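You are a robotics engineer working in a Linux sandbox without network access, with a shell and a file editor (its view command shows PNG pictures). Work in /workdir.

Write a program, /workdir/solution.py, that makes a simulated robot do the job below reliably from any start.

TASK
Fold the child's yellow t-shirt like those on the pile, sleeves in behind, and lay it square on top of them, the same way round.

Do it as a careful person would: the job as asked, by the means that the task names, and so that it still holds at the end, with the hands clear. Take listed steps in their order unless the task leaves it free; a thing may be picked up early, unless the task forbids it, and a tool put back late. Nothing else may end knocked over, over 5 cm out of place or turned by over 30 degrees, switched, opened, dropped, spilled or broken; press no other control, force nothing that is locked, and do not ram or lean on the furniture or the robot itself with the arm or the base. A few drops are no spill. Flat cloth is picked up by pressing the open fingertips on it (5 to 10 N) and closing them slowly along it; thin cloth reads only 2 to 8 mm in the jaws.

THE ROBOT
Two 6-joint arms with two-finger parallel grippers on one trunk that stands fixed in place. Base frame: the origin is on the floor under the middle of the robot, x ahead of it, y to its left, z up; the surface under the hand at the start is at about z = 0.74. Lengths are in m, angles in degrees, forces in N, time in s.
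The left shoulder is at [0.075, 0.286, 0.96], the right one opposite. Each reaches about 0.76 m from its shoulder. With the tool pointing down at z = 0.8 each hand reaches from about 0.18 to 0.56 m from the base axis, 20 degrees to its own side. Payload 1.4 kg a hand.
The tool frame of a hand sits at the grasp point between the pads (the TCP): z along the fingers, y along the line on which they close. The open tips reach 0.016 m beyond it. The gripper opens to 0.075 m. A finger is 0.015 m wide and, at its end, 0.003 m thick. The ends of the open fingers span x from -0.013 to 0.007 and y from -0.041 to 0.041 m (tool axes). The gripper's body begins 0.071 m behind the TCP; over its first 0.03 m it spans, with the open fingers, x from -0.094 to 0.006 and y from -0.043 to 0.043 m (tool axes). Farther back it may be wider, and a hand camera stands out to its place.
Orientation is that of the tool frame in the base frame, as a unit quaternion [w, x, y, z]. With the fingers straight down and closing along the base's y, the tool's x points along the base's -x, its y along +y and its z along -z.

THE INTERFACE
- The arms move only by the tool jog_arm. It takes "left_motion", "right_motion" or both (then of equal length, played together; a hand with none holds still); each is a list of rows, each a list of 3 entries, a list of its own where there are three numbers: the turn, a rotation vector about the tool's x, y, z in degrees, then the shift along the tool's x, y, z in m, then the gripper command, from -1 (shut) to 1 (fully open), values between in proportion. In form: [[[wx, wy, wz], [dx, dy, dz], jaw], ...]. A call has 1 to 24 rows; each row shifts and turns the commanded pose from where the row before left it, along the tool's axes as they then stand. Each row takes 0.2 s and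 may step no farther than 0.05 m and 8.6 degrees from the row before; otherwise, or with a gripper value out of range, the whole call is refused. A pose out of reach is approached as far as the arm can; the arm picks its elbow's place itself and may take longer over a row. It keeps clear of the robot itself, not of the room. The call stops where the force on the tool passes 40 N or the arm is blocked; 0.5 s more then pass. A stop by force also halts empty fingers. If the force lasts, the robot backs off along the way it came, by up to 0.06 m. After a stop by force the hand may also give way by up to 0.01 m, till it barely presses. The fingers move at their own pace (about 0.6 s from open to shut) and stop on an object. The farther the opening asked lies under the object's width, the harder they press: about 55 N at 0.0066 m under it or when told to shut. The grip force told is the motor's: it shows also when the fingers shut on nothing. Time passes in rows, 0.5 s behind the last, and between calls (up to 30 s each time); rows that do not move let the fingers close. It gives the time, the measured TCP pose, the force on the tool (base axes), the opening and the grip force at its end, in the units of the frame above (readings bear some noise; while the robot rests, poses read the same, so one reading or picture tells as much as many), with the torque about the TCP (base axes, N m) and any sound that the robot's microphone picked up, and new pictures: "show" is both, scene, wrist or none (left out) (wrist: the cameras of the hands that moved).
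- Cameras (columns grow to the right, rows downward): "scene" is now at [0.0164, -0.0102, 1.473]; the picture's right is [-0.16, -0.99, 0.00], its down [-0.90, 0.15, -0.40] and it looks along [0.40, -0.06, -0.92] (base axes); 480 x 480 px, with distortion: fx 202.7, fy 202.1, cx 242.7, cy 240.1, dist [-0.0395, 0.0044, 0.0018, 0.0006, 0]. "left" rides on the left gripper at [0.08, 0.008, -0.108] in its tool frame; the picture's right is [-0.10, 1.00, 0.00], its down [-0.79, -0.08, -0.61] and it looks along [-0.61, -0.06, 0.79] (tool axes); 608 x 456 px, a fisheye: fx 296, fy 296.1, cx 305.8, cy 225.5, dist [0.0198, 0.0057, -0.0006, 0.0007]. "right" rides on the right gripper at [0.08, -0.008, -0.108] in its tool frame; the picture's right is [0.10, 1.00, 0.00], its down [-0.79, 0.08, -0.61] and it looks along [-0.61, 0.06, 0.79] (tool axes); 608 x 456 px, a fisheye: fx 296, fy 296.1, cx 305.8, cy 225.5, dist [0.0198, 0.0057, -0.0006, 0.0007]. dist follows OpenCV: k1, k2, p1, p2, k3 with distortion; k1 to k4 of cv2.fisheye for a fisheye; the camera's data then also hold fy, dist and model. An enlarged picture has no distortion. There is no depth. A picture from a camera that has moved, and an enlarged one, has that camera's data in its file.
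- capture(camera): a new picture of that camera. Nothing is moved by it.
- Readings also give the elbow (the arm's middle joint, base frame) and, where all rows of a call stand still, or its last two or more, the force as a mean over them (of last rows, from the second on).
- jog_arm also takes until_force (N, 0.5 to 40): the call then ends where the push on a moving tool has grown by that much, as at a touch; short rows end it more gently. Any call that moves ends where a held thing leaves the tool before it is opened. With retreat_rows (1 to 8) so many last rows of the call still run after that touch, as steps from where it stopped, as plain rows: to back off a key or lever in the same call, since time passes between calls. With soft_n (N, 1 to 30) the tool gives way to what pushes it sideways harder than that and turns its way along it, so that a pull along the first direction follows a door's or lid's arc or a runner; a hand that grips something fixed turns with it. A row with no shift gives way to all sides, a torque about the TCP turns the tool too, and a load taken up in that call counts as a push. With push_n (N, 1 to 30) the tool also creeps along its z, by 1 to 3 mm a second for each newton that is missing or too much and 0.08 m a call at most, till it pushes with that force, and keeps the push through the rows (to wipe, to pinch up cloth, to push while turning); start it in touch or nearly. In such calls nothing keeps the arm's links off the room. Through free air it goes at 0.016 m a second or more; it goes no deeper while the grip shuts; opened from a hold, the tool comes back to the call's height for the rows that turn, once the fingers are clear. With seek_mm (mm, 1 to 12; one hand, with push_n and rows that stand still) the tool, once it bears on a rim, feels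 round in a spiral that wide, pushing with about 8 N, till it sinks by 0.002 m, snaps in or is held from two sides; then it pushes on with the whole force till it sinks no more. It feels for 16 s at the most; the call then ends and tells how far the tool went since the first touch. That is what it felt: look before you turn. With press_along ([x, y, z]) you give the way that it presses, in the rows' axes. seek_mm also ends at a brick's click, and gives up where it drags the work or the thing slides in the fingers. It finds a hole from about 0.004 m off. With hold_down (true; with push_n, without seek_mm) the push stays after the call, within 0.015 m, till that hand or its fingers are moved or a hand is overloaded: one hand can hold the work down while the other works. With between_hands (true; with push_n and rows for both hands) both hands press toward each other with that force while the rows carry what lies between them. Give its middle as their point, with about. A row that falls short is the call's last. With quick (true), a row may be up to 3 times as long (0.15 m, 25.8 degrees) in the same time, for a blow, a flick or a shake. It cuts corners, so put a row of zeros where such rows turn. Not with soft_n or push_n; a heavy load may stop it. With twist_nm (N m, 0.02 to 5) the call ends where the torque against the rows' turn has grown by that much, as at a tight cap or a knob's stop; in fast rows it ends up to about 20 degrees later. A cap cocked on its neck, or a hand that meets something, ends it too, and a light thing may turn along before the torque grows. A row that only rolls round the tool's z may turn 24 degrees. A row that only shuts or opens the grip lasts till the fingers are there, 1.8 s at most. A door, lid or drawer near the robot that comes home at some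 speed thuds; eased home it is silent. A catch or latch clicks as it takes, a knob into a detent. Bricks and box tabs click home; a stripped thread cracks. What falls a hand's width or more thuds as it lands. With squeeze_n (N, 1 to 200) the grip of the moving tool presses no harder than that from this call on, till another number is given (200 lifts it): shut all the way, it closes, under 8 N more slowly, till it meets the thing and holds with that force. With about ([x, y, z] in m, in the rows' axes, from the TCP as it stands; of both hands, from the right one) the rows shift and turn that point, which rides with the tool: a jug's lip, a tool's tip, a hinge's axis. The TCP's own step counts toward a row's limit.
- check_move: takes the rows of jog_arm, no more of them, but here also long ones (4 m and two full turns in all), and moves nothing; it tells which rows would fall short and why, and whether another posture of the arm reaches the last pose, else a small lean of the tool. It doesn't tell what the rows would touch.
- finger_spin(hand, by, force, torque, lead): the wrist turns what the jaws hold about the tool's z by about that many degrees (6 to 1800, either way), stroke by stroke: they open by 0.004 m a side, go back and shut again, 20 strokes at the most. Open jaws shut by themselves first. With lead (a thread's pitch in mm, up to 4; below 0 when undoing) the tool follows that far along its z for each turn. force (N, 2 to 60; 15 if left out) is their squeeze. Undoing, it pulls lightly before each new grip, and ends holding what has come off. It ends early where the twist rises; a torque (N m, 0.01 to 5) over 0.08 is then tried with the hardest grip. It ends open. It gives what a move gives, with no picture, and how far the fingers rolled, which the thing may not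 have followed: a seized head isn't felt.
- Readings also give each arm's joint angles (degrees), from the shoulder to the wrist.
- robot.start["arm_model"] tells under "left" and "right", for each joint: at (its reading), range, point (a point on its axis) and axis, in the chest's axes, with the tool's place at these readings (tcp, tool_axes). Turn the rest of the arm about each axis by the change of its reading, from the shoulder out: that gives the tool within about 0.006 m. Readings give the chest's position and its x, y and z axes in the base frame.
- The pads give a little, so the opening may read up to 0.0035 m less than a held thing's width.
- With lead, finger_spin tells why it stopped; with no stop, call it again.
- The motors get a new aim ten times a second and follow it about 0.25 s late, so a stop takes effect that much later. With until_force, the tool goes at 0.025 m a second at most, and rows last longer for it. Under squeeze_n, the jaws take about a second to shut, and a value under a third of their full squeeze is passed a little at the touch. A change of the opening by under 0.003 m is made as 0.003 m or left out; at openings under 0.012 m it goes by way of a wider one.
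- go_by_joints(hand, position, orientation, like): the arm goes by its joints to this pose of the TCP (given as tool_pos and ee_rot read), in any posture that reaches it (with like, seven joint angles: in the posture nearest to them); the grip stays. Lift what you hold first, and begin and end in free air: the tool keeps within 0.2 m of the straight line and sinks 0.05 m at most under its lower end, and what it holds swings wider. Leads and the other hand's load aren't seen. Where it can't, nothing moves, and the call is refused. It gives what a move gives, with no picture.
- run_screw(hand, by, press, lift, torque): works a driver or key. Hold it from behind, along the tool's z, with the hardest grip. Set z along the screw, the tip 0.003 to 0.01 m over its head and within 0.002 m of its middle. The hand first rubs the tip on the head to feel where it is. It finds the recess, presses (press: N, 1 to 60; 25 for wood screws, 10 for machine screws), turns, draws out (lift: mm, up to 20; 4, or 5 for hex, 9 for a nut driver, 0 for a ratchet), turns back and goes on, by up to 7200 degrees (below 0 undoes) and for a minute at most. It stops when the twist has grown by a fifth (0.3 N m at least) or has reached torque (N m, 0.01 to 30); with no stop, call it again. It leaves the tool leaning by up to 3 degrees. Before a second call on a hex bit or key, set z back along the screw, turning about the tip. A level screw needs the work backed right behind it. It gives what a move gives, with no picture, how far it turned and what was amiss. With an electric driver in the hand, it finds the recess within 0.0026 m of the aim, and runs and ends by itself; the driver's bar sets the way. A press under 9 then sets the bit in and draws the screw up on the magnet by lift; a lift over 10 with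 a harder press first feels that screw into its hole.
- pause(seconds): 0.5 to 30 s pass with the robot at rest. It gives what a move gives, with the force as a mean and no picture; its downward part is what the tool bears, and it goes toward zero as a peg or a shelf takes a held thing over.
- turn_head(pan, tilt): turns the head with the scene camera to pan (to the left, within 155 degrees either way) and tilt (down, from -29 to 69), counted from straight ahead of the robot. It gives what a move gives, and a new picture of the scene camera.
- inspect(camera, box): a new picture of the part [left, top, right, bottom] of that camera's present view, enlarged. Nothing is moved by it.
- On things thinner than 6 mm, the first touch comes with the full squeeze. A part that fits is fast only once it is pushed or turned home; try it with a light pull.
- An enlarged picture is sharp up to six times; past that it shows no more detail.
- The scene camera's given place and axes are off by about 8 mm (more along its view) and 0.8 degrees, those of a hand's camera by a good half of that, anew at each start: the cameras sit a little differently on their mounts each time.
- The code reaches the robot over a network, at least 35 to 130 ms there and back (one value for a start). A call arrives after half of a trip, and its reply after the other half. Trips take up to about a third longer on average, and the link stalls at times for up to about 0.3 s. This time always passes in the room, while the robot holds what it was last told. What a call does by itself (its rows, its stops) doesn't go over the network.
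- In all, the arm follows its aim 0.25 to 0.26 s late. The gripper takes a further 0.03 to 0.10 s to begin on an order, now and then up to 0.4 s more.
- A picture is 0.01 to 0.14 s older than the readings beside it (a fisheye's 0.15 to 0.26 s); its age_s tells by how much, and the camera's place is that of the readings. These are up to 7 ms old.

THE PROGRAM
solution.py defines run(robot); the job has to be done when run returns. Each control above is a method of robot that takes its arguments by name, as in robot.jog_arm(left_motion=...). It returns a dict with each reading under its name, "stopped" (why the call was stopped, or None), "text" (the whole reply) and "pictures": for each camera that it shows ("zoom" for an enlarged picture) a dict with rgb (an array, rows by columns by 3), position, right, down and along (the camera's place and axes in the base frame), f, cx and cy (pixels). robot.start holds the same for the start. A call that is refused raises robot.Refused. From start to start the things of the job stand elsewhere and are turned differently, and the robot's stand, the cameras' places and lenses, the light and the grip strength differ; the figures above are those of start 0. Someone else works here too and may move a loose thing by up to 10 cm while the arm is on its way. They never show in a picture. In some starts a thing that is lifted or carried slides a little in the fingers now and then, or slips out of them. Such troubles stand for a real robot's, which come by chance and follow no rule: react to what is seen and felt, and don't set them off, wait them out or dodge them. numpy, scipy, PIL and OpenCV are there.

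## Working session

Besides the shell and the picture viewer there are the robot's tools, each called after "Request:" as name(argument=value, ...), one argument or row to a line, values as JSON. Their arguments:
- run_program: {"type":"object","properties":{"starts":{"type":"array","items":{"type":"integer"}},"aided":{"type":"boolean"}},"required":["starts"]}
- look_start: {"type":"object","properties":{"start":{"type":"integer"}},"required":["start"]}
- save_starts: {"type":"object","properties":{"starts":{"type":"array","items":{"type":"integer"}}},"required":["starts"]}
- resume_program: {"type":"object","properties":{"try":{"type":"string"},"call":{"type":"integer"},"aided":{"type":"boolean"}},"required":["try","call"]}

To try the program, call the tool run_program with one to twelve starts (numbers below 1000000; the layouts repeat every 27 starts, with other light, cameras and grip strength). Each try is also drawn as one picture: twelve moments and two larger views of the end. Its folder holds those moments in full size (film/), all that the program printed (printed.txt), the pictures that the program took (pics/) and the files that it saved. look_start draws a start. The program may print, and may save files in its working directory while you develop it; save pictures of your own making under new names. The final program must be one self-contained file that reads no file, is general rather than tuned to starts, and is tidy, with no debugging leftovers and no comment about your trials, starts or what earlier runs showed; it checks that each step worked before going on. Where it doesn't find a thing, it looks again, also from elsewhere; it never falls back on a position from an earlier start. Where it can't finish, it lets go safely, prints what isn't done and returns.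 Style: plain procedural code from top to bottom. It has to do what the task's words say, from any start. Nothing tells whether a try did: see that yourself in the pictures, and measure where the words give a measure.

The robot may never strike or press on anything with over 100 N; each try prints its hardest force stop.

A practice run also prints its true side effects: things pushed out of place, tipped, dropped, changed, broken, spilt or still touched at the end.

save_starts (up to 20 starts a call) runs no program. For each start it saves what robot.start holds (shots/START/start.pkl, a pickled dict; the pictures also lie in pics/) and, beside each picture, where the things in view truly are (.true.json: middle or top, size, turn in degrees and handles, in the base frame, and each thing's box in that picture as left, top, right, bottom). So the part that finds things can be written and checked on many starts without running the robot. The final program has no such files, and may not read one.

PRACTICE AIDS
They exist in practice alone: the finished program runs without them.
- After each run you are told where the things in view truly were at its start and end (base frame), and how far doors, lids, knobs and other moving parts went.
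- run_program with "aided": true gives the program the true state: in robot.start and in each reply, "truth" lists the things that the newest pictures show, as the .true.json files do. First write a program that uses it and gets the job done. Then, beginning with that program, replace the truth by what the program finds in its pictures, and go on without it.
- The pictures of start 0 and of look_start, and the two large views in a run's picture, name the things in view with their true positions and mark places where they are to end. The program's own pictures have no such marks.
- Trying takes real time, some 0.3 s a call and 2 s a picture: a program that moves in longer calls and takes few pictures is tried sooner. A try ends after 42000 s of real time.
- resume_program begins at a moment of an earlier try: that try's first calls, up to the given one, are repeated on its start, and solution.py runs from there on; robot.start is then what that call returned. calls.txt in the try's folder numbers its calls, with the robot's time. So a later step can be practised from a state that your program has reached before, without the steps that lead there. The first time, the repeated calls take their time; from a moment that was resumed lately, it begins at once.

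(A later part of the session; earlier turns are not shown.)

View /tmp/a.png

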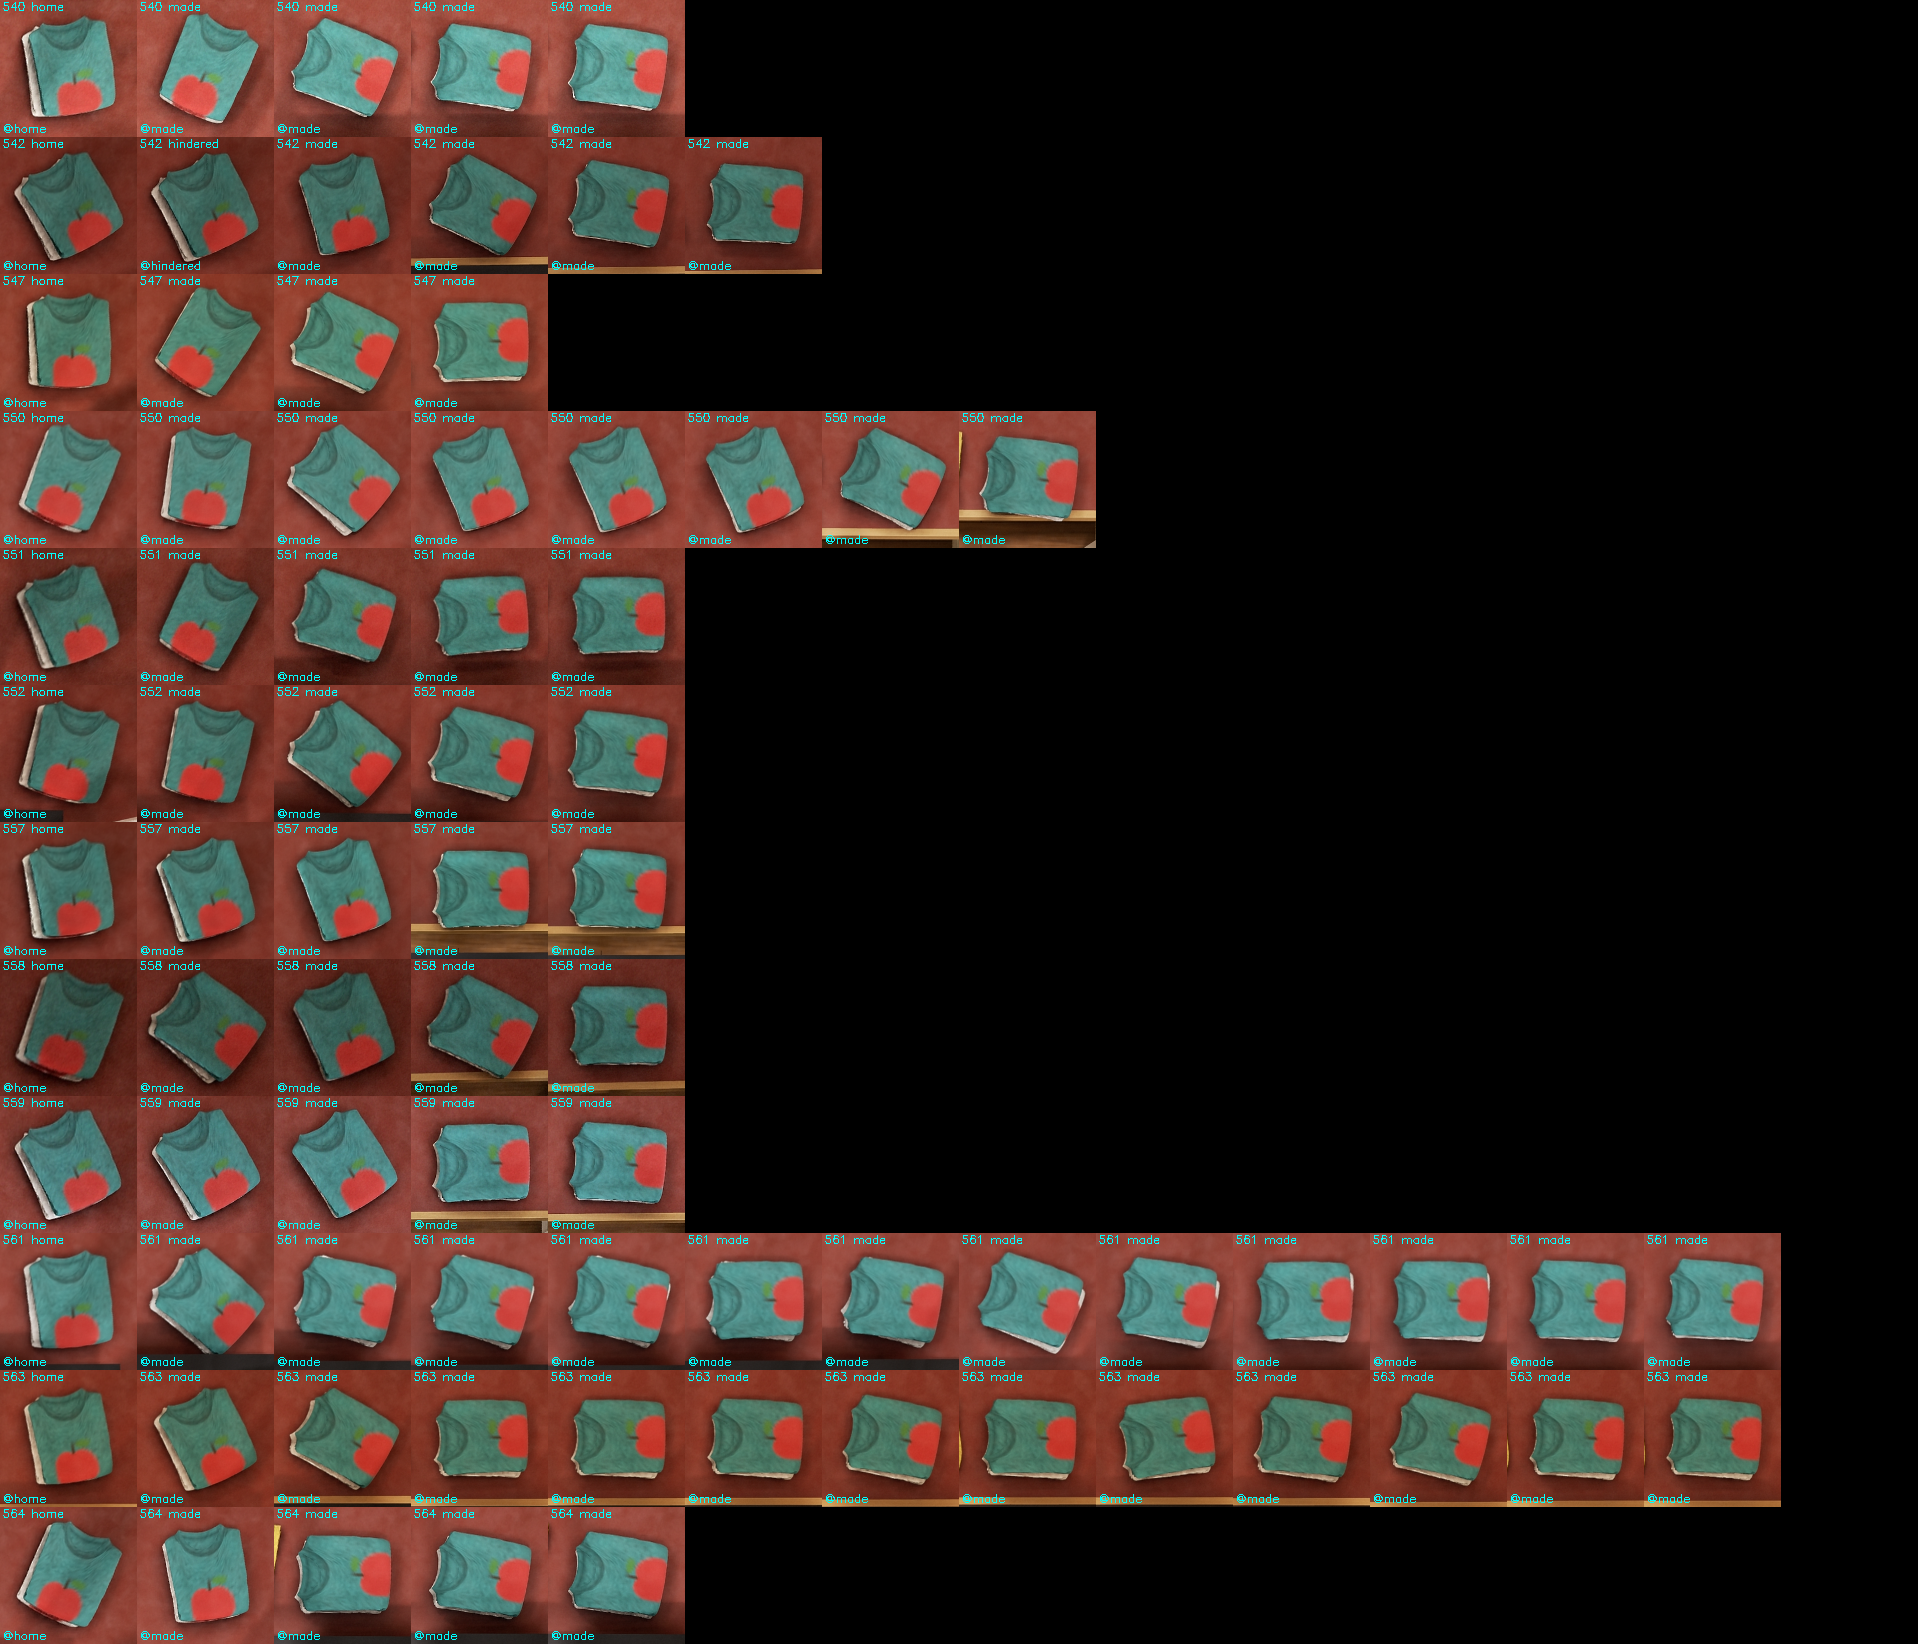

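```bash
cd /workdir && for s in 542 547 558; do echo == $s; awk '/fold_onto_pile/{f=1} f' runs/033_start$s/log.txt | grep -v '^ *[~^]' | cut -c1-230 | head -60; done
```

```text
== 542
#87 jog_arm reach_over<fold_onto_pile t=158.2 real=1569
     l p=[ 0.41  -0.19   0.897] e=[-7.  9. -3.] rot=[2. 2. 1.] F=[-0.7, 6.7, 2.2] w=50.4
     r p=[ 0.27  -0.273  0.909] e=[-9. -1.  6.] rot=[-1.  2. -3.] F=[2.1, -4.8, -1.6] w=50.2
#88 jog_arm reach_over<fold_onto_pile t=159.4 real=1572
     l p=[ 0.423 -0.238  0.885] e=[-0. 12.  9.] rot=[-0.  2.  5.] F=[-1.5, 2.1, 0.9] w=50.4
     r p=[ 0.268 -0.265  0.893] e=[3. 4. 1.] rot=[ 1. -0.  1.] F=[0.6, 0.5, 1.5] w=50.0
     TEXT left hand out of reach, approached as far as the arm can: row 3 (row 3: the arm would meet the other arm; short by 0.02 m and 6.0 degrees)
#89 jog_arm reach_over<fold_onto_pile t=160.2 real=1573
     l p=[ 0.424 -0.241  0.885] e=[-6. 19.  4.] rot=[1. 4. 5.] F=[-1.1, 3.5, -0.2] w=50.4
     r p=[ 0.273 -0.266  0.885] e=[-2.  2. -0.] rot=[ 1. -0.  1.] F=[-0.3, 0.5, 0.3] w=50.0
     TEXT left hand out of reach, approached as far as the arm can: row 1 (row 1: the arm would meet the other arm; short by 0.02 m and 7.0 degrees)
#90 pause reach_over<fold_onto_pile t=161.2 real=1576
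     l p=[ 0.424 -0.242  0.885] F=[-1.8, 4.0, -0.3]
     r p=[ 0.273 -0.266  0.885] F=[-1.3, -0.1, 0.5]
#91 capture hand_error<fold_onto_pile t=None real=1578
   > hand_error ('left', 'ok', (array([ 12.,  26., -15.]), array([0.7, 2. , 4.7]), array([0.89, 0.54])))
#92 capture hand_error<fold_onto_pile t=None real=1580
   > hand_error ('right', 'ok', (array([ 4.,  3., -5.]), array([ 2. ,  7. , -0.9]), array([0.92, 1.19])))
#93 jog_arm stand_aside<fold_onto_pile t=166.8 real=1592
     l p=[0.273 0.295 0.974] e=[11.  0. -5.] rot=[ 0. -1.  1.] F=[1.1, 0.7, 0.8] w=50.4
     r p=[ 0.218 -0.505  0.976] e=[ 6. -1. -4.] rot=[-0. -1.  0.] F=[-0.6, 1.6, -1.4] w=50.0
#94 jog_arm stand_aside<fold_onto_pile t=168.8 real=1597
     l p=[0.162 0.604 0.991] e=[ 5.  5. -3.] rot=[ 1. -0. -2.] F=[-0.5, -1.2, -0.7] w=50.4
     r p=[ 0.154 -0.604  0.994] e=[-1. -2. -1.] rot=[-0.  0.  1.] F=[0.4, 1.9, -0.4] w=50.0
#95 inspect look<search<look_at_strip t=None real=1598
   > find_strip {'hem': [0.377, 0.018], 'heading': 87.971, 'length': 0.425, 'widths': [0.173, 0.186, 0.194, 0.19, 0.192, 0.193, 0.195, 0.201, 0.205]}
#96 jog_arm reach_over<take<fold_onto_pile t=174.3 real=1609
     l p=[0.447 0.246 0.881] e=[-5.  0.  4.] rot=[-0.  2.  3.] F=[-0.8, -0.6, 1.2] w=50.4
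     r p=[0.299 0.145 0.893] e=[ 8. -3. 16.] rot=[ 0.  0. -1.] F=[-2.3, -2.4, 0.3] w=50.0
#97 jog_arm reach_over<take<fold_onto_pile t=175.7 real=1612
     l p=[0.472 0.236 0.838] e=[ 2. -1. -1.] rot=[ 0. -0.  0.] F=[-2.3, -0.3, 1.0] w=50.4
     r p=[0.297 0.224 0.852] e=[-1.  2.  0.] rot=[ 0. -0. -0.] F=[-1.5, -2.3, 0.8] w=50.0
#98 pause reach_over<take<fold_onto_pile t=176.7 real=1614
     l p=[0.473 0.235 0.839] F=[-0.5, -0.4, 1.1]
     r p=[0.297 0.225 0.854] F=[-0.9, -3.1, -0.7]
#99 capture hand_error<take<fold_onto_pile t=None real=1616
   > hand_error ('left', 'ok', (array([-1., 19.,  1.]), array([0.3, 2.8, 4.6]), array([0.93, 0.8 ])))
#100 capture hand_error<take<fold_onto_pile t=None real=1618
   > hand_error ('right', 'ok', (array([  7., -39., -25.]), array([-7.1,  1.2, -1.1]), array([0.99, 0.48])))
#101 jog_arm pinch<take<fold_onto_pile t=178.4 real=1629
     l p=[0.473 0.215 0.766] e=[-4. -3.  1.] rot=[-1.  1. -1.] F=[0.1, 0.9, 1.5] w=50.4
     r p=[0.282 0.262 0.777] e=[ 2.  1. 14.] rot=[ 0. -1.  1.] F=[-1.5, -3.6, 18.9] w=49.8
#102 jog_arm pinch<take<fold_onto_pile t=186.2 real=1769
     l p=[0.464 0.214 0.76 ] e=[-9. -1. -5.] rot=[-1.  3.  1.] F=[-3.6, 1.8, 10.5] w=6.1
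     r p=[0.289 0.27  0.78 ] e=[7. 8. 3.] rot=[ 2. -2. -0.] F=[2.4, 0.1, 10.6] w=7.1
#103 jog_arm carry_cloth<fold_onto_pile t=189.3 real=1841
     l p=[ 0.445 -0.053  0.822] e=[-4. -2. -8.] rot=[-0. -1. -1.] F=[-5.6, 3.1, -0.6] w=3.2
     r p=[ 0.281 -0.021  0.826] e=[ 5. -4. -2.] rot=[-2. -1. -0.] F=[3.5, 1.7, -0.5] w=6.7
#104 jog_arm carry_cloth<fold_onto_pile t=190.3 real=1870
     l p=[ 0.436 -0.075  0.821] e=[ 22. 210.   2.] rot=[27. 30.  7.] F=[0.1, -3.1, 0.7] w=3.2
     r p=[ 0.28  -0.066  0.829] e=[  6. 205.   6.] rot=[-1. -0.  1.] F=[2.5, 3.2, -1.1] w=6.7
     TEXT left hand out of reach, approached as far as the arm can: row 2 (row 2: the arm would meet the other arm; short by 0.014 m and 2.0 degrees)
#105 jog_arm carry_cloth<fold_onto_pile t=191.4 real=1900 STOP=stopped in row 2 (right hand): the arm was blocked (forearm on the other arm); the commanded pose is now the measured one
     l p=[ 0.431 -0.08   0.819] e=[ 17. 205.   0.] rot=[26. 31.  7.] F=[1.5, -2.8, 0.6] w=3.2
     r p=[ 0.28  -0.078  0.828] e=[  7. 194.   5.] rot=[-1. -1.  3.] F=[2.4, 1.7, -0.4] w=6.7
     TEXT left hand out of reach, approached as far as the arm can: row 1 (row 1: the arm would meet the other arm; short by 0.014 m and 3.0 degrees)
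FAIL Traceback (most recent call last):
  File "solution.py", line 881, in run
    try: job(robot)
  File "solution.py", line 827, in run
== 547
#62 jog_arm reach_over<fold_onto_pile t=121.6 real=1385
     l p=[ 0.421 -0.177  0.9  ] e=[-7.  5.  0.] rot=[1. 1. 1.] F=[-0.2, -0.3, 0.8] w=49.7
     r p=[ 0.285 -0.267  0.905] e=[-5.  3.  2.] rot=[-0.  2. -2.] F=[2.2, 0.6, -0.2] w=49.9
#63 jog_arm reach_over<fold_onto_pile t=122.9 real=1389
     l p=[ 0.438 -0.236  0.883] e=[ 2. -0.  3.] rot=[ 0. -0.  1.] F=[-2.3, 3.0, 0.6] w=49.7
     r p=[ 0.286 -0.262  0.888] e=[4. 0. 1.] rot=[ 0. -1.  1.] F=[0.5, 0.1, 0.6] w=49.9
#64 pause reach_over<fold_onto_pile t=124.0 real=1391
     l p=[ 0.438 -0.238  0.884] F=[-1.4, 1.5, 1.3]
     r p=[ 0.286 -0.262  0.888] F=[-0.5, -0.1, 0.7]
#65 capture hand_error<fold_onto_pile t=None real=1393
   > hand_error ('left', 'ok', (array([  2.,  29., -24.]), array([1.5, 3.4, 2.4]), array([0.89, 0.68])))
#66 capture hand_error<fold_onto_pile t=None real=1396
   > hand_error ('right', 'ok', (array([-6., -3.,  2.]), array([3.8, 2.1, 2.1]), array([0.89, 1.17])))
#67 jog_arm stand_aside<fold_onto_pile t=130.0 real=1410
     l p=[0.276 0.297 0.976] e=[ 8.  1. -4.] rot=[ 0. -1. -0.] F=[2.1, -0.6, 0.4] w=49.7
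     r p=[ 0.214 -0.503  0.975] e=[ 2. -1. -4.] rot=[ 0. -0.  0.] F=[0.0, 1.1, 0.3] w=49.9
#68 jog_arm stand_aside<fold_onto_pile t=132.1 real=1415
     l p=[0.162 0.606 0.992] e=[ 4.  5. -3.] rot=[ 1. -1. -1.] F=[-0.7, -0.1, -0.6] w=49.7
     r p=[ 0.151 -0.604  0.996] e=[-1. -2. -0.] rot=[-0. -0.  1.] F=[-2.1, 1.4, -0.8] w=49.9
#69 inspect look<search<look_at_strip t=None real=1416
   > find_strip {'hem': [0.362, 0.03], 'heading': 88.509, 'length': 0.432, 'widths': [0.194, 0.192, 0.185, 0.184, 0.188, 0.187, 0.187, 0.19, 0.191]}
#70 jog_arm reach_over<take<fold_onto_pile t=137.7 real=1426
     l p=[0.428 0.261 0.894] e=[-3. -0.  7.] rot=[-0.  2.  3.] F=[-0.6, -1.0, 1.1] w=49.7
     r p=[0.29  0.137 0.9  ] e=[10. -3. 13.] rot=[ 0.  0. -2.] F=[-0.5, 0.9, 1.7] w=49.9
#71 jog_arm reach_over<take<fold_onto_pile t=139.3 real=1430
     l p=[0.455 0.252 0.84 ] e=[ 1. -2. -1.] rot=[ 0. -0.  0.] F=[-2.0, -0.3, 0.3] w=49.7
     r p=[0.286 0.237 0.847] e=[-0.  2. -1.] rot=[-0.  0. -0.] F=[-1.2, -3.3, -0.1] w=49.9
#72 pause reach_over<take<fold_onto_pile t=140.5 real=1433
     l p=[0.456 0.25  0.84 ] F=[-2.3, -0.4, -0.5]
     r p=[0.286 0.239 0.848] F=[-1.8, -4.0, -0.4]
#73 capture hand_error<take<fold_onto_pile t=None real=1435
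   > hand_error ('left', 'ok', (array([-12.,  18.,   4.]), array([-0.9,  1.4,  2.9]), array([0.71, 1.32])))
#74 capture hand_error<take<fold_onto_pile t=None real=1438
   > hand_error ('right', 'ok', (array([ -1., -35.,  -4.]), array([-3.1,  3.4,  0.7]), array([0.99, 0.48])))
#75 jog_arm pinch<take<fold_onto_pile t=142.3 real=1451
     l p=[0.468 0.233 0.766] e=[-1. -2.  2.] rot=[-1.  0. -1.] F=[-0.2, 0.8, 0.3] w=49.7
     r p=[0.275 0.277 0.776] e=[ 1.  4. 14.] rot=[ 1. -0.  0.] F=[-1.2, -5.9, 19.8] w=49.9
#76 jog_arm pinch<take<fold_onto_pile t=147.7 real=1571
     l p=[0.462 0.231 0.758] e=[-6. -2. -7.] rot=[-1.  2.  1.] F=[-0.5, 2.4, 9.4] w=4.3
     r p=[0.28  0.284 0.779] e=[5. 7. 3.] rot=[ 2. -2.  0.] F=[1.7, -0.8, 12.0] w=2.9
#77 jog_arm carry_cloth<fold_onto_pile t=151.0 real=1644
     l p=[ 0.461 -0.035  0.823] e=[ 0. -3. -7.] rot=[-0. -1. -1.] F=[-3.5, 2.7, 0.8] w=4.1
     r p=[ 0.283 -0.012  0.827] e=[ 1. -8. -2.] rot=[-3.  1. -0.] F=[2.1, 1.0, -0.7] w=2.9
#78 jog_arm carry_cloth<fold_onto_pile t=152.3 real=1675
     l p=[ 0.453 -0.076  0.821] e=[  8. 194.   3.] rot=[27. 29.  4.] F=[-2.5, 2.1, -0.5] w=4.1
     r p=[ 0.287 -0.082  0.831] e=[ -3. 181.   8.] rot=[-1.  1. -1.] F=[2.4, 1.8, 0.3] w=2.9
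     TEXT left hand out of reach, approached as far as the arm can: row 3 (row 3: the arm would meet the other arm; short by 0.019 m and 3.0 degrees)
#79 jog_arm carry_cloth<fold_onto_pile t=153.1 real=1696
     l p=[ 0.454 -0.081  0.823] e=[  9. 189.   4.] rot=[26. 28.  4.] F=[-2.8, 0.3, -0.1] w=4.1
     r p=[ 0.29  -0.102  0.831] e=[ -0. 160.   8.] rot=[-1.  0. -1.] F=[1.8, 1.5, -0.8] w=2.9
     TEXT left hand out of reach, approached as far as the arm can: row 1 (row 1: the arm would meet the other arm; short by 0.017 m and 3.0 degrees)
#80 jog_arm carry_cloth<fold_onto_pile t=154.2 real=1727
     l p=[ 0.451 -0.111  0.82 ] e=[  6. 159.   2.] rot=[22. 24.  3.] F=[1.5, -3.2, 0.0] w=3.8
     r p=[ 0.292 -0.141  0.83 ] e=[  2. 121.   7.] rot=[-0. -0. -1.] F=[2.4, 1.6, -0.4] w=2.9
     TEXT left hand out of reach, approached as far as the arm can: row 2 (row 2: the arm would meet the other arm; short by 0.016 m and 3.0 degrees)
#81 jog_arm carry_cloth<fold_onto_pile t=155.8 real=1780
     l p=[ 0.449 -0.207  0.824] e=[ 5. 63.  6.] rot=[9. 9. 1.] F=[-1.2, 0.9, 1.5] w=3.8
     r p=[ 0.293 -0.23   0.825] e=[ 3. 33.  1.] rot=[-0. -0. -0.] F=[2.5, 1.0, -1.5] w=2.9
     TEXT left hand out of reach, approached as far as the arm can: row 5 (row 5: the arm would meet the other arm; short by 0.016 m and 3.0 degrees)
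FAIL Traceback (most recent call last):
== 558
#74 jog_arm reach_over<fold_onto_pile t=136.4 real=1419
     l p=[ 0.458 -0.187  0.898] e=[ 1. 10. -0.] rot=[1. 2. 1.] F=[0.5, 1.9, 0.0] w=50.2
     r p=[ 0.31  -0.274  0.908] e=[-10.   6.   6.] rot=[-0.  2. -2.] F=[-0.6, -2.9, 0.3] w=50.2
#75 jog_arm reach_over<fold_onto_pile t=137.5 real=1422
     l p=[ 0.477 -0.24   0.882] e=[0. 8. 5.] rot=[1. 2. 3.] F=[-0.6, 3.7, 0.2] w=50.2
     r p=[ 0.312 -0.271  0.892] e=[2. 1. 2.] rot=[-0.  0. -1.] F=[-1.0, -0.6, 1.9] w=50.0
     TEXT left hand out of reach, approached as far as the arm can: row 3 (row 3: the arm would meet the other arm; short by 0.013 m and 4.0 degrees)
#76 pause reach_over<fold_onto_pile t=138.6 real=1424
     l p=[ 0.478 -0.241  0.884] F=[-0.9, 3.5, 0.3]
     r p=[ 0.313 -0.27   0.892] F=[0.4, -1.2, 1.6]
#77 capture hand_error<fold_onto_pile t=None real=1426
   > hand_error ('left', 'BAD', (array([ -24.,  -65., -111.]), array([-4. , 18.8, -0.9]), array([0.82, 0.87])))
#78 capture hand_error<fold_onto_pile t=None real=1428
   > hand_error ('right', 'ok', (array([ 32., -12.,  -0.]), array([3.8, 1.1, 2.5]), array([0.94, 1.22])))
#79 jog_arm stand_aside<fold_onto_pile t=144.2 real=1440
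     l p=[0.266 0.341 0.973] e=[11.  2. -9.] rot=[ 0. -1.  0.] F=[-1.0, -0.8, -0.3] w=50.2
     r p=[ 0.213 -0.52   0.974] e=[ 5. -2. -9.] rot=[ 1. -1.  0.] F=[-0.6, 1.6, -0.6] w=50.0
#80 jog_arm stand_aside<fold_onto_pile t=145.9 real=1444
     l p=[0.169 0.606 0.986] e=[10.  5. -3.] rot=[ 1. -0. -2.] F=[-0.4, -1.6, -0.7] w=50.2
     r p=[ 0.154 -0.602  0.991] e=[-1. -0.  2.] rot=[-0.  0.  1.] F=[-0.9, 2.2, -1.0] w=50.0
#81 inspect look<search<look_at_strip t=None real=1445
   > find_strip {'hem': [0.409, 0.032], 'heading': 90.736, 'length': 0.411, 'widths': [0.18, 0.171, 0.172, 0.174, 0.176, 0.178, 0.176, 0.171, 0.184]}
#82 jog_arm reach_over<take<fold_onto_pile t=151.5 real=1456
     l p=[0.459 0.252 0.885] e=[-6. -3.  8.] rot=[-1.  2.  2.] F=[0.5, -0.2, 1.8] w=50.2
     r p=[0.322 0.145 0.885] e=[ 5. -3.  9.] rot=[-0.  0. -1.] F=[-0.3, 0.2, 0.4] w=50.0
#83 jog_arm reach_over<take<fold_onto_pile t=152.9 real=1458
     l p=[0.485 0.243 0.84 ] e=[ 1. -1. -3.] rot=[0. 0. 1.] F=[-2.0, -0.1, -0.2] w=50.2
     r p=[0.321 0.223 0.843] e=[-4.  1.  0.] rot=[-0.  0. -0.] F=[-2.6, -3.5, 0.1] w=50.0
#84 pause reach_over<take<fold_onto_pile t=153.9 real=1461
     l p=[0.486 0.243 0.84 ] F=[-1.4, 0.0, 0.2]
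     r p=[0.321 0.225 0.844] F=[-2.1, -3.8, -0.4]
#85 capture hand_error<take<fold_onto_pile t=None real=1463
   > hand_error ('left', 'ok', (array([22.,  9., -3.]), array([ 1.9, -0.4, -0.2]), array([0.88, 1.02])))
#86 capture hand_error<take<fold_onto_pile t=None real=1465
   > hand_error ('right', 'ok', (array([ 23., -12.,  -9.]), array([-2.6,  2. ,  3. ]), array([0.88, 0.69])))
#87 jog_arm pinch<take<fold_onto_pile t=155.5 real=1473
     l p=[0.466 0.238 0.766] e=[-4. -0.  2.] rot=[-1.  1.  0.] F=[-0.1, 0.5, 0.8] w=50.2
     r p=[0.295 0.24  0.767] e=[-0.  2.  4.] rot=[0. 0. 1.] F=[-2.8, -4.5, 5.4] w=50.0
#88 jog_arm pinch<take<fold_onto_pile t=167.8 real=1689
     l p=[0.459 0.237 0.76 ] e=[-7. -1. -6.] rot=[-0.  1.  0.] F=[-1.8, 0.5, 8.4] w=7.0
     r p=[0.304 0.251 0.767] e=[10. 12. -1.] rot=[ 3. -2. -0.] F=[2.4, 0.2, 11.4] w=2.2
#89 jog_arm set_jaws<pinch<take t=169.0 real=1710
     r p=[0.298 0.252 0.766] e=[-6.  1. -1.] rot=[0. 1. 1.] F=[-1.3, 1.7, 11.2] w=49.4
#90 jog_arm pinch<take<fold_onto_pile t=170.2 real=1734
     r p=[0.292 0.23  0.771] e=[ -2.  -8. -13.] rot=[-2.  1. -0.] F=[1.3, 4.2, -0.8] w=58.6
#91 jog_arm pinch<take<fold_onto_pile t=171.2 real=1751
     r p=[0.292 0.233 0.77 ] e=[-2. -4.  7.] rot=[-1.  0. -0.] F=[-0.6, -0.5, 1.1] w=58.6
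#92 jog_arm pinch<take<fold_onto_pile t=174.6 real=1815
     r p=[0.299 0.241 0.766] e=[ 7.  8. -4.] rot=[ 2. -2. -0.] F=[0.5, -3.7, 10.0] w=1.9
#93 jog_arm set_jaws<pinch<take t=176.8 real=1848
     r p=[0.307 0.243 0.771] e=[8. 2. 5.] rot=[ 1. -2. -1.] F=[2.8, 1.5, 1.7] w=57.5
#94 jog_arm pinch<take<fold_onto_pile t=177.5 real=1863
     r p=[0.286 0.233 0.769] e=[ -8.  -4. -15.] rot=[-2.  2.  1.] F=[1.3, 4.1, -1.7] w=65.6
#95 jog_arm pinch<take<fold_onto_pile t=178.5 real=1878
     r p=[0.287 0.232 0.768] e=[-7. -5.  4.] rot=[-1.  2.  0.] F=[0.0, -0.2, 1.1] w=65.6
#96 jog_arm pinch<take<fold_onto_pile t=182.0 real=1936
     r p=[0.292 0.239 0.764] e=[ 5.  7. -3.] rot=[ 2. -1. -0.] F=[-1.7, -5.4, 11.2] w=0.0
#97 jog_arm set_jaws<pinch<take t=183.4 real=1958
     r p=[0.312 0.242 0.769] e=[20.  3.  5.] rot=[ 1. -4. -1.] F=[6.5, -2.8, 14.9] w=64.8
#98 jog_arm pinch<take<fold_onto_pile t=184.7 real=1979
```

```bash
cd /workdir && grep -n "def check" -A22 dev/lib0.py; grep -n "def init" -A8 dev/lib0.py; diff <(sed -n '/^def fold_onto_pile/,/^# ---/p' dev/main_029.py) <(sed -n '/^def fold_onto_pile/,/^# ---/p' dev/main.py) | head -80; grep -n "^T = " -A2 dev/main_029.py; ls runs | grep -E '^03[12]'
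```

```text
102:def check(robot,*keys):
103-    sync(); a={}
104-    for h in keys[0]:
105-        p0,R0=S[h]; rows=[]
106-        for k in keys:
107-            p,R=np.array(k[h][0],float),k[h][1]
108-            rows.append([Rot.from_matrix(R0.T@R).as_rotvec(degrees=True).tolist(),(R0.T@(p-p0)).tolist(),1.0]); p0,R0=p,R
109-        a[h+'_motion']=rows
110-    return robot.check_move(**a)
111-def ik(h,p,R):
112-    s=1 if h=='left' else -1
113-    W=np.asarray(p)+R@np.array([-0.044,0,-0.1663])-np.array([0.06,0.3*s,0.96])
114-    hd=np.arctan2(W[1],W[0]); er=np.array([np.cos(hd),np.sin(hd),0]); et=np.array([-er[1],er[0],0])
115-    z=R[:,2]; side=np.arcsin(np.clip(z@et,-1,1)); t=np.arctan2(z@er,-z[2])
116-    r=W@er-0.02-0.074*np.sin(t); zz=W[2]+0.074*np.cos(t)
117-    d=np.hypot(r,zz); a,b=0.264,0.25224
118-    c=np.clip((a*a+d*d-b*b)/(2*a*d),-1,1); e=np.clip((a*a+b*b-d*d)/(2*a*b),-1,1)
119-    q2=np.arctan2(r,zz)-np.arccos(c)
120-    q4=np.pi-np.arccos(e)+np.arctan2(0.06,0.245)
121-    q5=np.pi-t-q2-q4
122-    x0=-(np.cos(t)*er+np.sin(t)*np.array([0,0,1])); y0=np.cross(z,x0)
123-    roll=np.arctan2(R[:,0]@y0,R[:,0]@x0)
124-    return np.degrees([-s*hd,q2,q4,q5,np.pi/2+s*side,-s*roll]),d
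--
154:def checked(robot,*keys,**kw):
155-    ks=[{h:(k[h][0],k[h][1]) for h in HANDS if h in k} for k in keys]
156-    t=check(robot,*ks)['text']
157-    if 'short' in t: note('CHECK',t[:400])
158-    return move(robot,*keys,**kw)
159-def look(robot):
160-    return robot.inspect(camera='scene',box=[140,130,380,370])['pictures']['zoom']
161-def still(hs,n=1): return [{h:(None,) for h in hs}]*n
162-def pinch(robot,w=0.05,z=0.743,push=8,nclose=3,show=None,hover=0.04,**g):
163-    def at(h,dz):
164-        xy,R=g[h]; t=R@np.array([-0.003,0,0.016])
165-        return ([xy[0]-t[0],xy[1]-t[1],z+tipz(R,w)+dz],R,jaw(w))
166-    checked(robot,{h:at(h,hover) for h in g},step=0.048)
167-    move(robot,{h:at(h,0.006) for h in g}); log('above')
168-    sync()
169-    js=[jaw(w)]*4+list(np.linspace(jaw(w),-1,nclose+1)[1:])
170-    kw={'show':show} if show else {}
171-    r=play(robot,{h:[(*S[h],j) for j in js] for h in g},push_n=push,**kw); log('pinched')
172-    for h in g: S[h+'j']=-1
14:def init(robot):
15-    S['r']=robot.start; S['t0']=time.time()
16-    for h in HANDS:
17-        S[h]=pose(robot.start,h); S[h+'j']=1.0 if robot.start[h+'_grip_width']>0.07 else (-1.0 if robot.start[h+'_gripper_force']>5 else robot.start[h+'_grip_width']/0.0375-1)
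18-def note(*a):
19-    with open('log.txt','a') as f: print(*a,file=f)
20-def log(tag,r=None):
21-    r=r or S['r']
22-    s=f"[{tag}] t={r['time_s']:.1f} real={time.time()-S['t0']:.0f} stop={r['stopped']}"
2a3,10
>     along, across = axes(pile["place"][2])
>     end = pile["place"][:2] - (pile["length"] / 2 - T['short']) * along
>     # The left hand ends stretched out; swung thus, its camera stays clear of the cloth.
>     ending = {"left": (pile["place"][2] - 205, 0), "right": (pile["place"][2], T['tilt'])}
>     reach_over(robot, {hand: tips_at(hand, at(end - SIDE[hand] * 0.08 * across, PILE_TOP + 0.09), aim(*ending[hand]), 0.05)
>                        for hand in HANDS})
>     end_shift = {hand: (hand_error(robot, hand, pile) or [np.zeros(2)])[0] for hand in HANDS}
> 
3a12
>         stand_aside(robot)
14d22
<         stand_aside(robot)
18,21c26,28
<     tips = {hand: (pose(hand)[0] + pose(hand)[1] @ TIP)[:2] + held[hand][2] for hand in HANDS}
<     half = abs((tips["right"] - tips["left"]) @ across) / 2 + 0.004
<     start = (tips["left"] + tips["right"]) / 2
<     end = pile["place"][:2] - (pile["length"] / 2 - T['short']) * axes(pile["place"][2])[0]
---
>     tips = {hand: fingertips(hand)[:2] + held[hand][2] for hand in HANDS}
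>     half = abs((tips["right"] - tips["left"]) @ across) / 2 + 0.003
>     start = (grips["left"] + grips["right"]) / 2
25,26c32,34
<         share = gone / way
<         towards = heading + (pile["place"][2] - heading) * share
---
>         def blend(first, last):
>             return np.add(first, np.subtract(last, first) * gone / way)
> 
29,31c37,39
<             xy = start + (end - start) * share - SIDE[hand] * (half + apart) * axes(towards)[1]
<             yaw = held[hand][1] + towards - heading
<             key[hand] = tips_at(hand, at(xy - held[hand][2], TABLE + height), aim(yaw, T['tilt']), opening, toward=yaw)
---
>             xy = blend(start, end) - SIDE[hand] * (half + apart) * axes(blend(heading, pile["place"][2]))[1]
>             tip = at(xy - blend(held[hand][2], end_shift[hand]), TABLE + height)
>             key[hand] = tips_at(hand, tip, aim(*blend((held[hand][1], T['tilt']), ending[hand])), opening)
35,38c43,46
<     prof = T['prof'] or [(h * 0.6, h * 0.8), (h * 1.1, h), (0.26, h), (-0.10, h), (-0.03, max(0.08, h * 0.7))]
<     keys = [hold(s if s > 0 else way + s, z - 0.012) for s, z in prof]
<     carry_cloth(robot, *keys[:3], step=0.025, show="wrist")
<     carry_cloth(robot, *keys[3:], hold(way, down), step=0.025, show="wrist")
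---
>     prof = T['prof'] or [(h * 0.6, h * 0.8), (h * 1.1, h), (0.26, h), (-0.10, h + 0.01), (-0.03, h)]
>     prof = [(s if s > 0 else way + s, z - 0.012) for s, z in prof]
>     half -= carry_cloth(robot, *[hold(*p) for p in prof[:3]], step=0.025, show="wrist") / 2
>     carry_cloth(robot, *[hold(*p) for p in prof[3:]], hold(way, down), step=0.025, show="wrist")
50:T = dict(vn=0.100, vf=0.106, uf=0.395, more=0.010, back=0.205, hrev=0.19, gap=0.07, inside=0.002, w=0.05,
51-         h=0.085, bias=0.0, short=0.014, hend=0.028, prof=None, level=1.0, push=8, tilt=25, hover=0.005, pl0=0.25, pl1=0.09, lane=0.375)
52-
```

View /workdir/runs/033_start547/film.png

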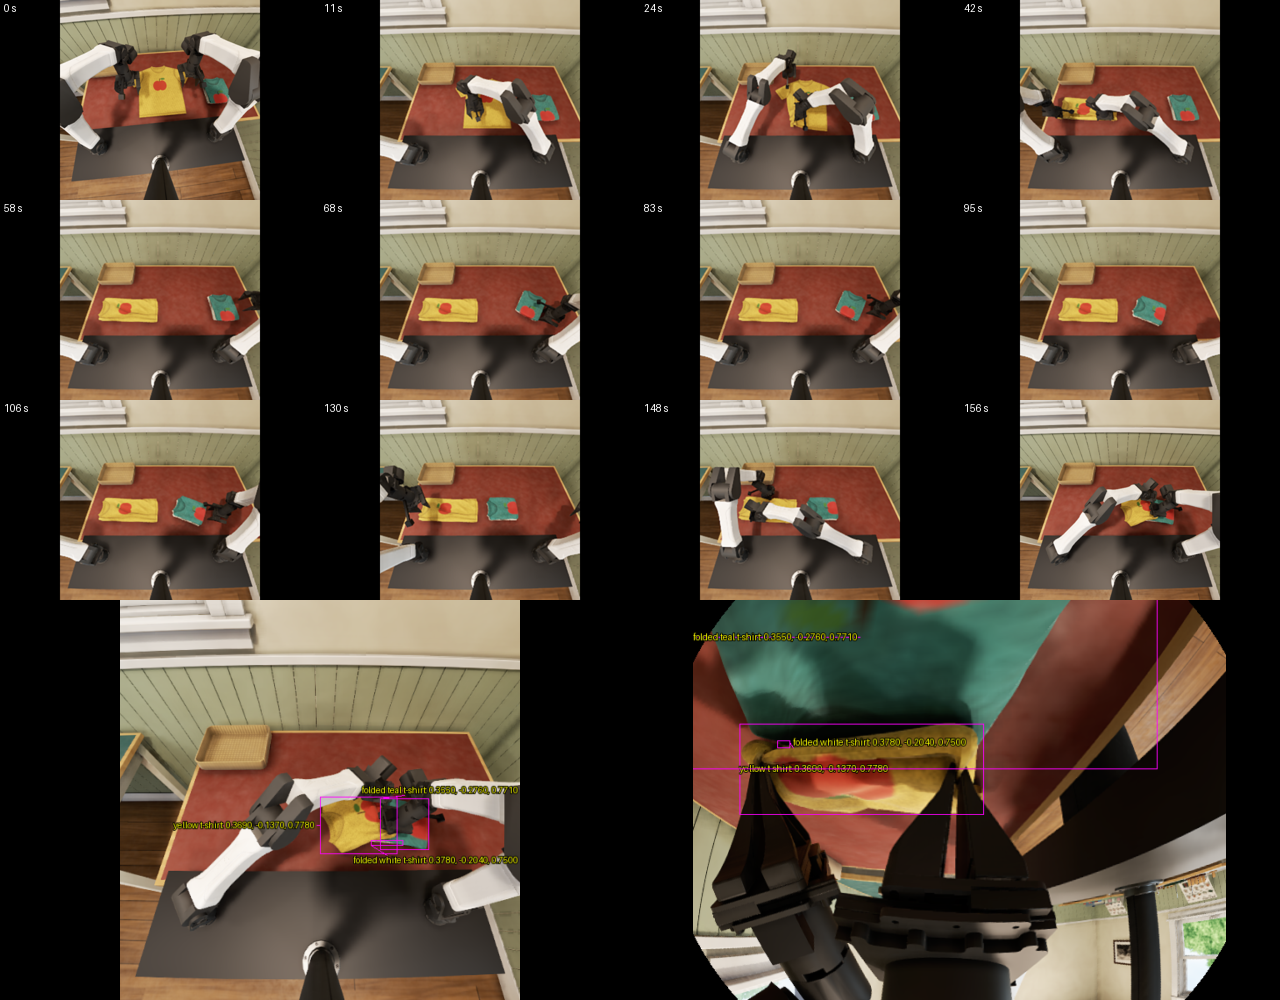

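```bash
cd /workdir && ls runs/033_start547/pics | grep png | tail -16; ls runs/033_start547/film; python3 - <<'E'
import cv2,glob,numpy as np
fs=sorted(glob.glob('runs/033_start547/pics/*.png'))[-13:]
ims=[]
for f in fs:
    im=cv2.resize(cv2.imread(f),(456,342)); cv2.putText(im,f.split('/')[-1],(5,20),0,0.6,(0,255,255),2); ims.append(im)
ims=ims[1:]
cv2.imwrite('/tmp/a.png',np.vstack([np.hstack(ims[i:i+4]) for i in range(0,12,4)]))
E
```

```text
083_left.png
084_right.png
088_zoom.png
093_left.png
094_right.png
098_left.png
098_right.png
099_left.png
099_right.png
100_left.png
100_right.png
101_left.png
101_right.png
102_left.png
102_right.png
104_zoom.png
00_0s.png
01_11s.png
02_24s.png
03_42s.png
04_58s.png
05_68s.png
06_83s.png
07_95s.png
08_106s.png
09_130s.png
10_148s.png
11_156s.png
```

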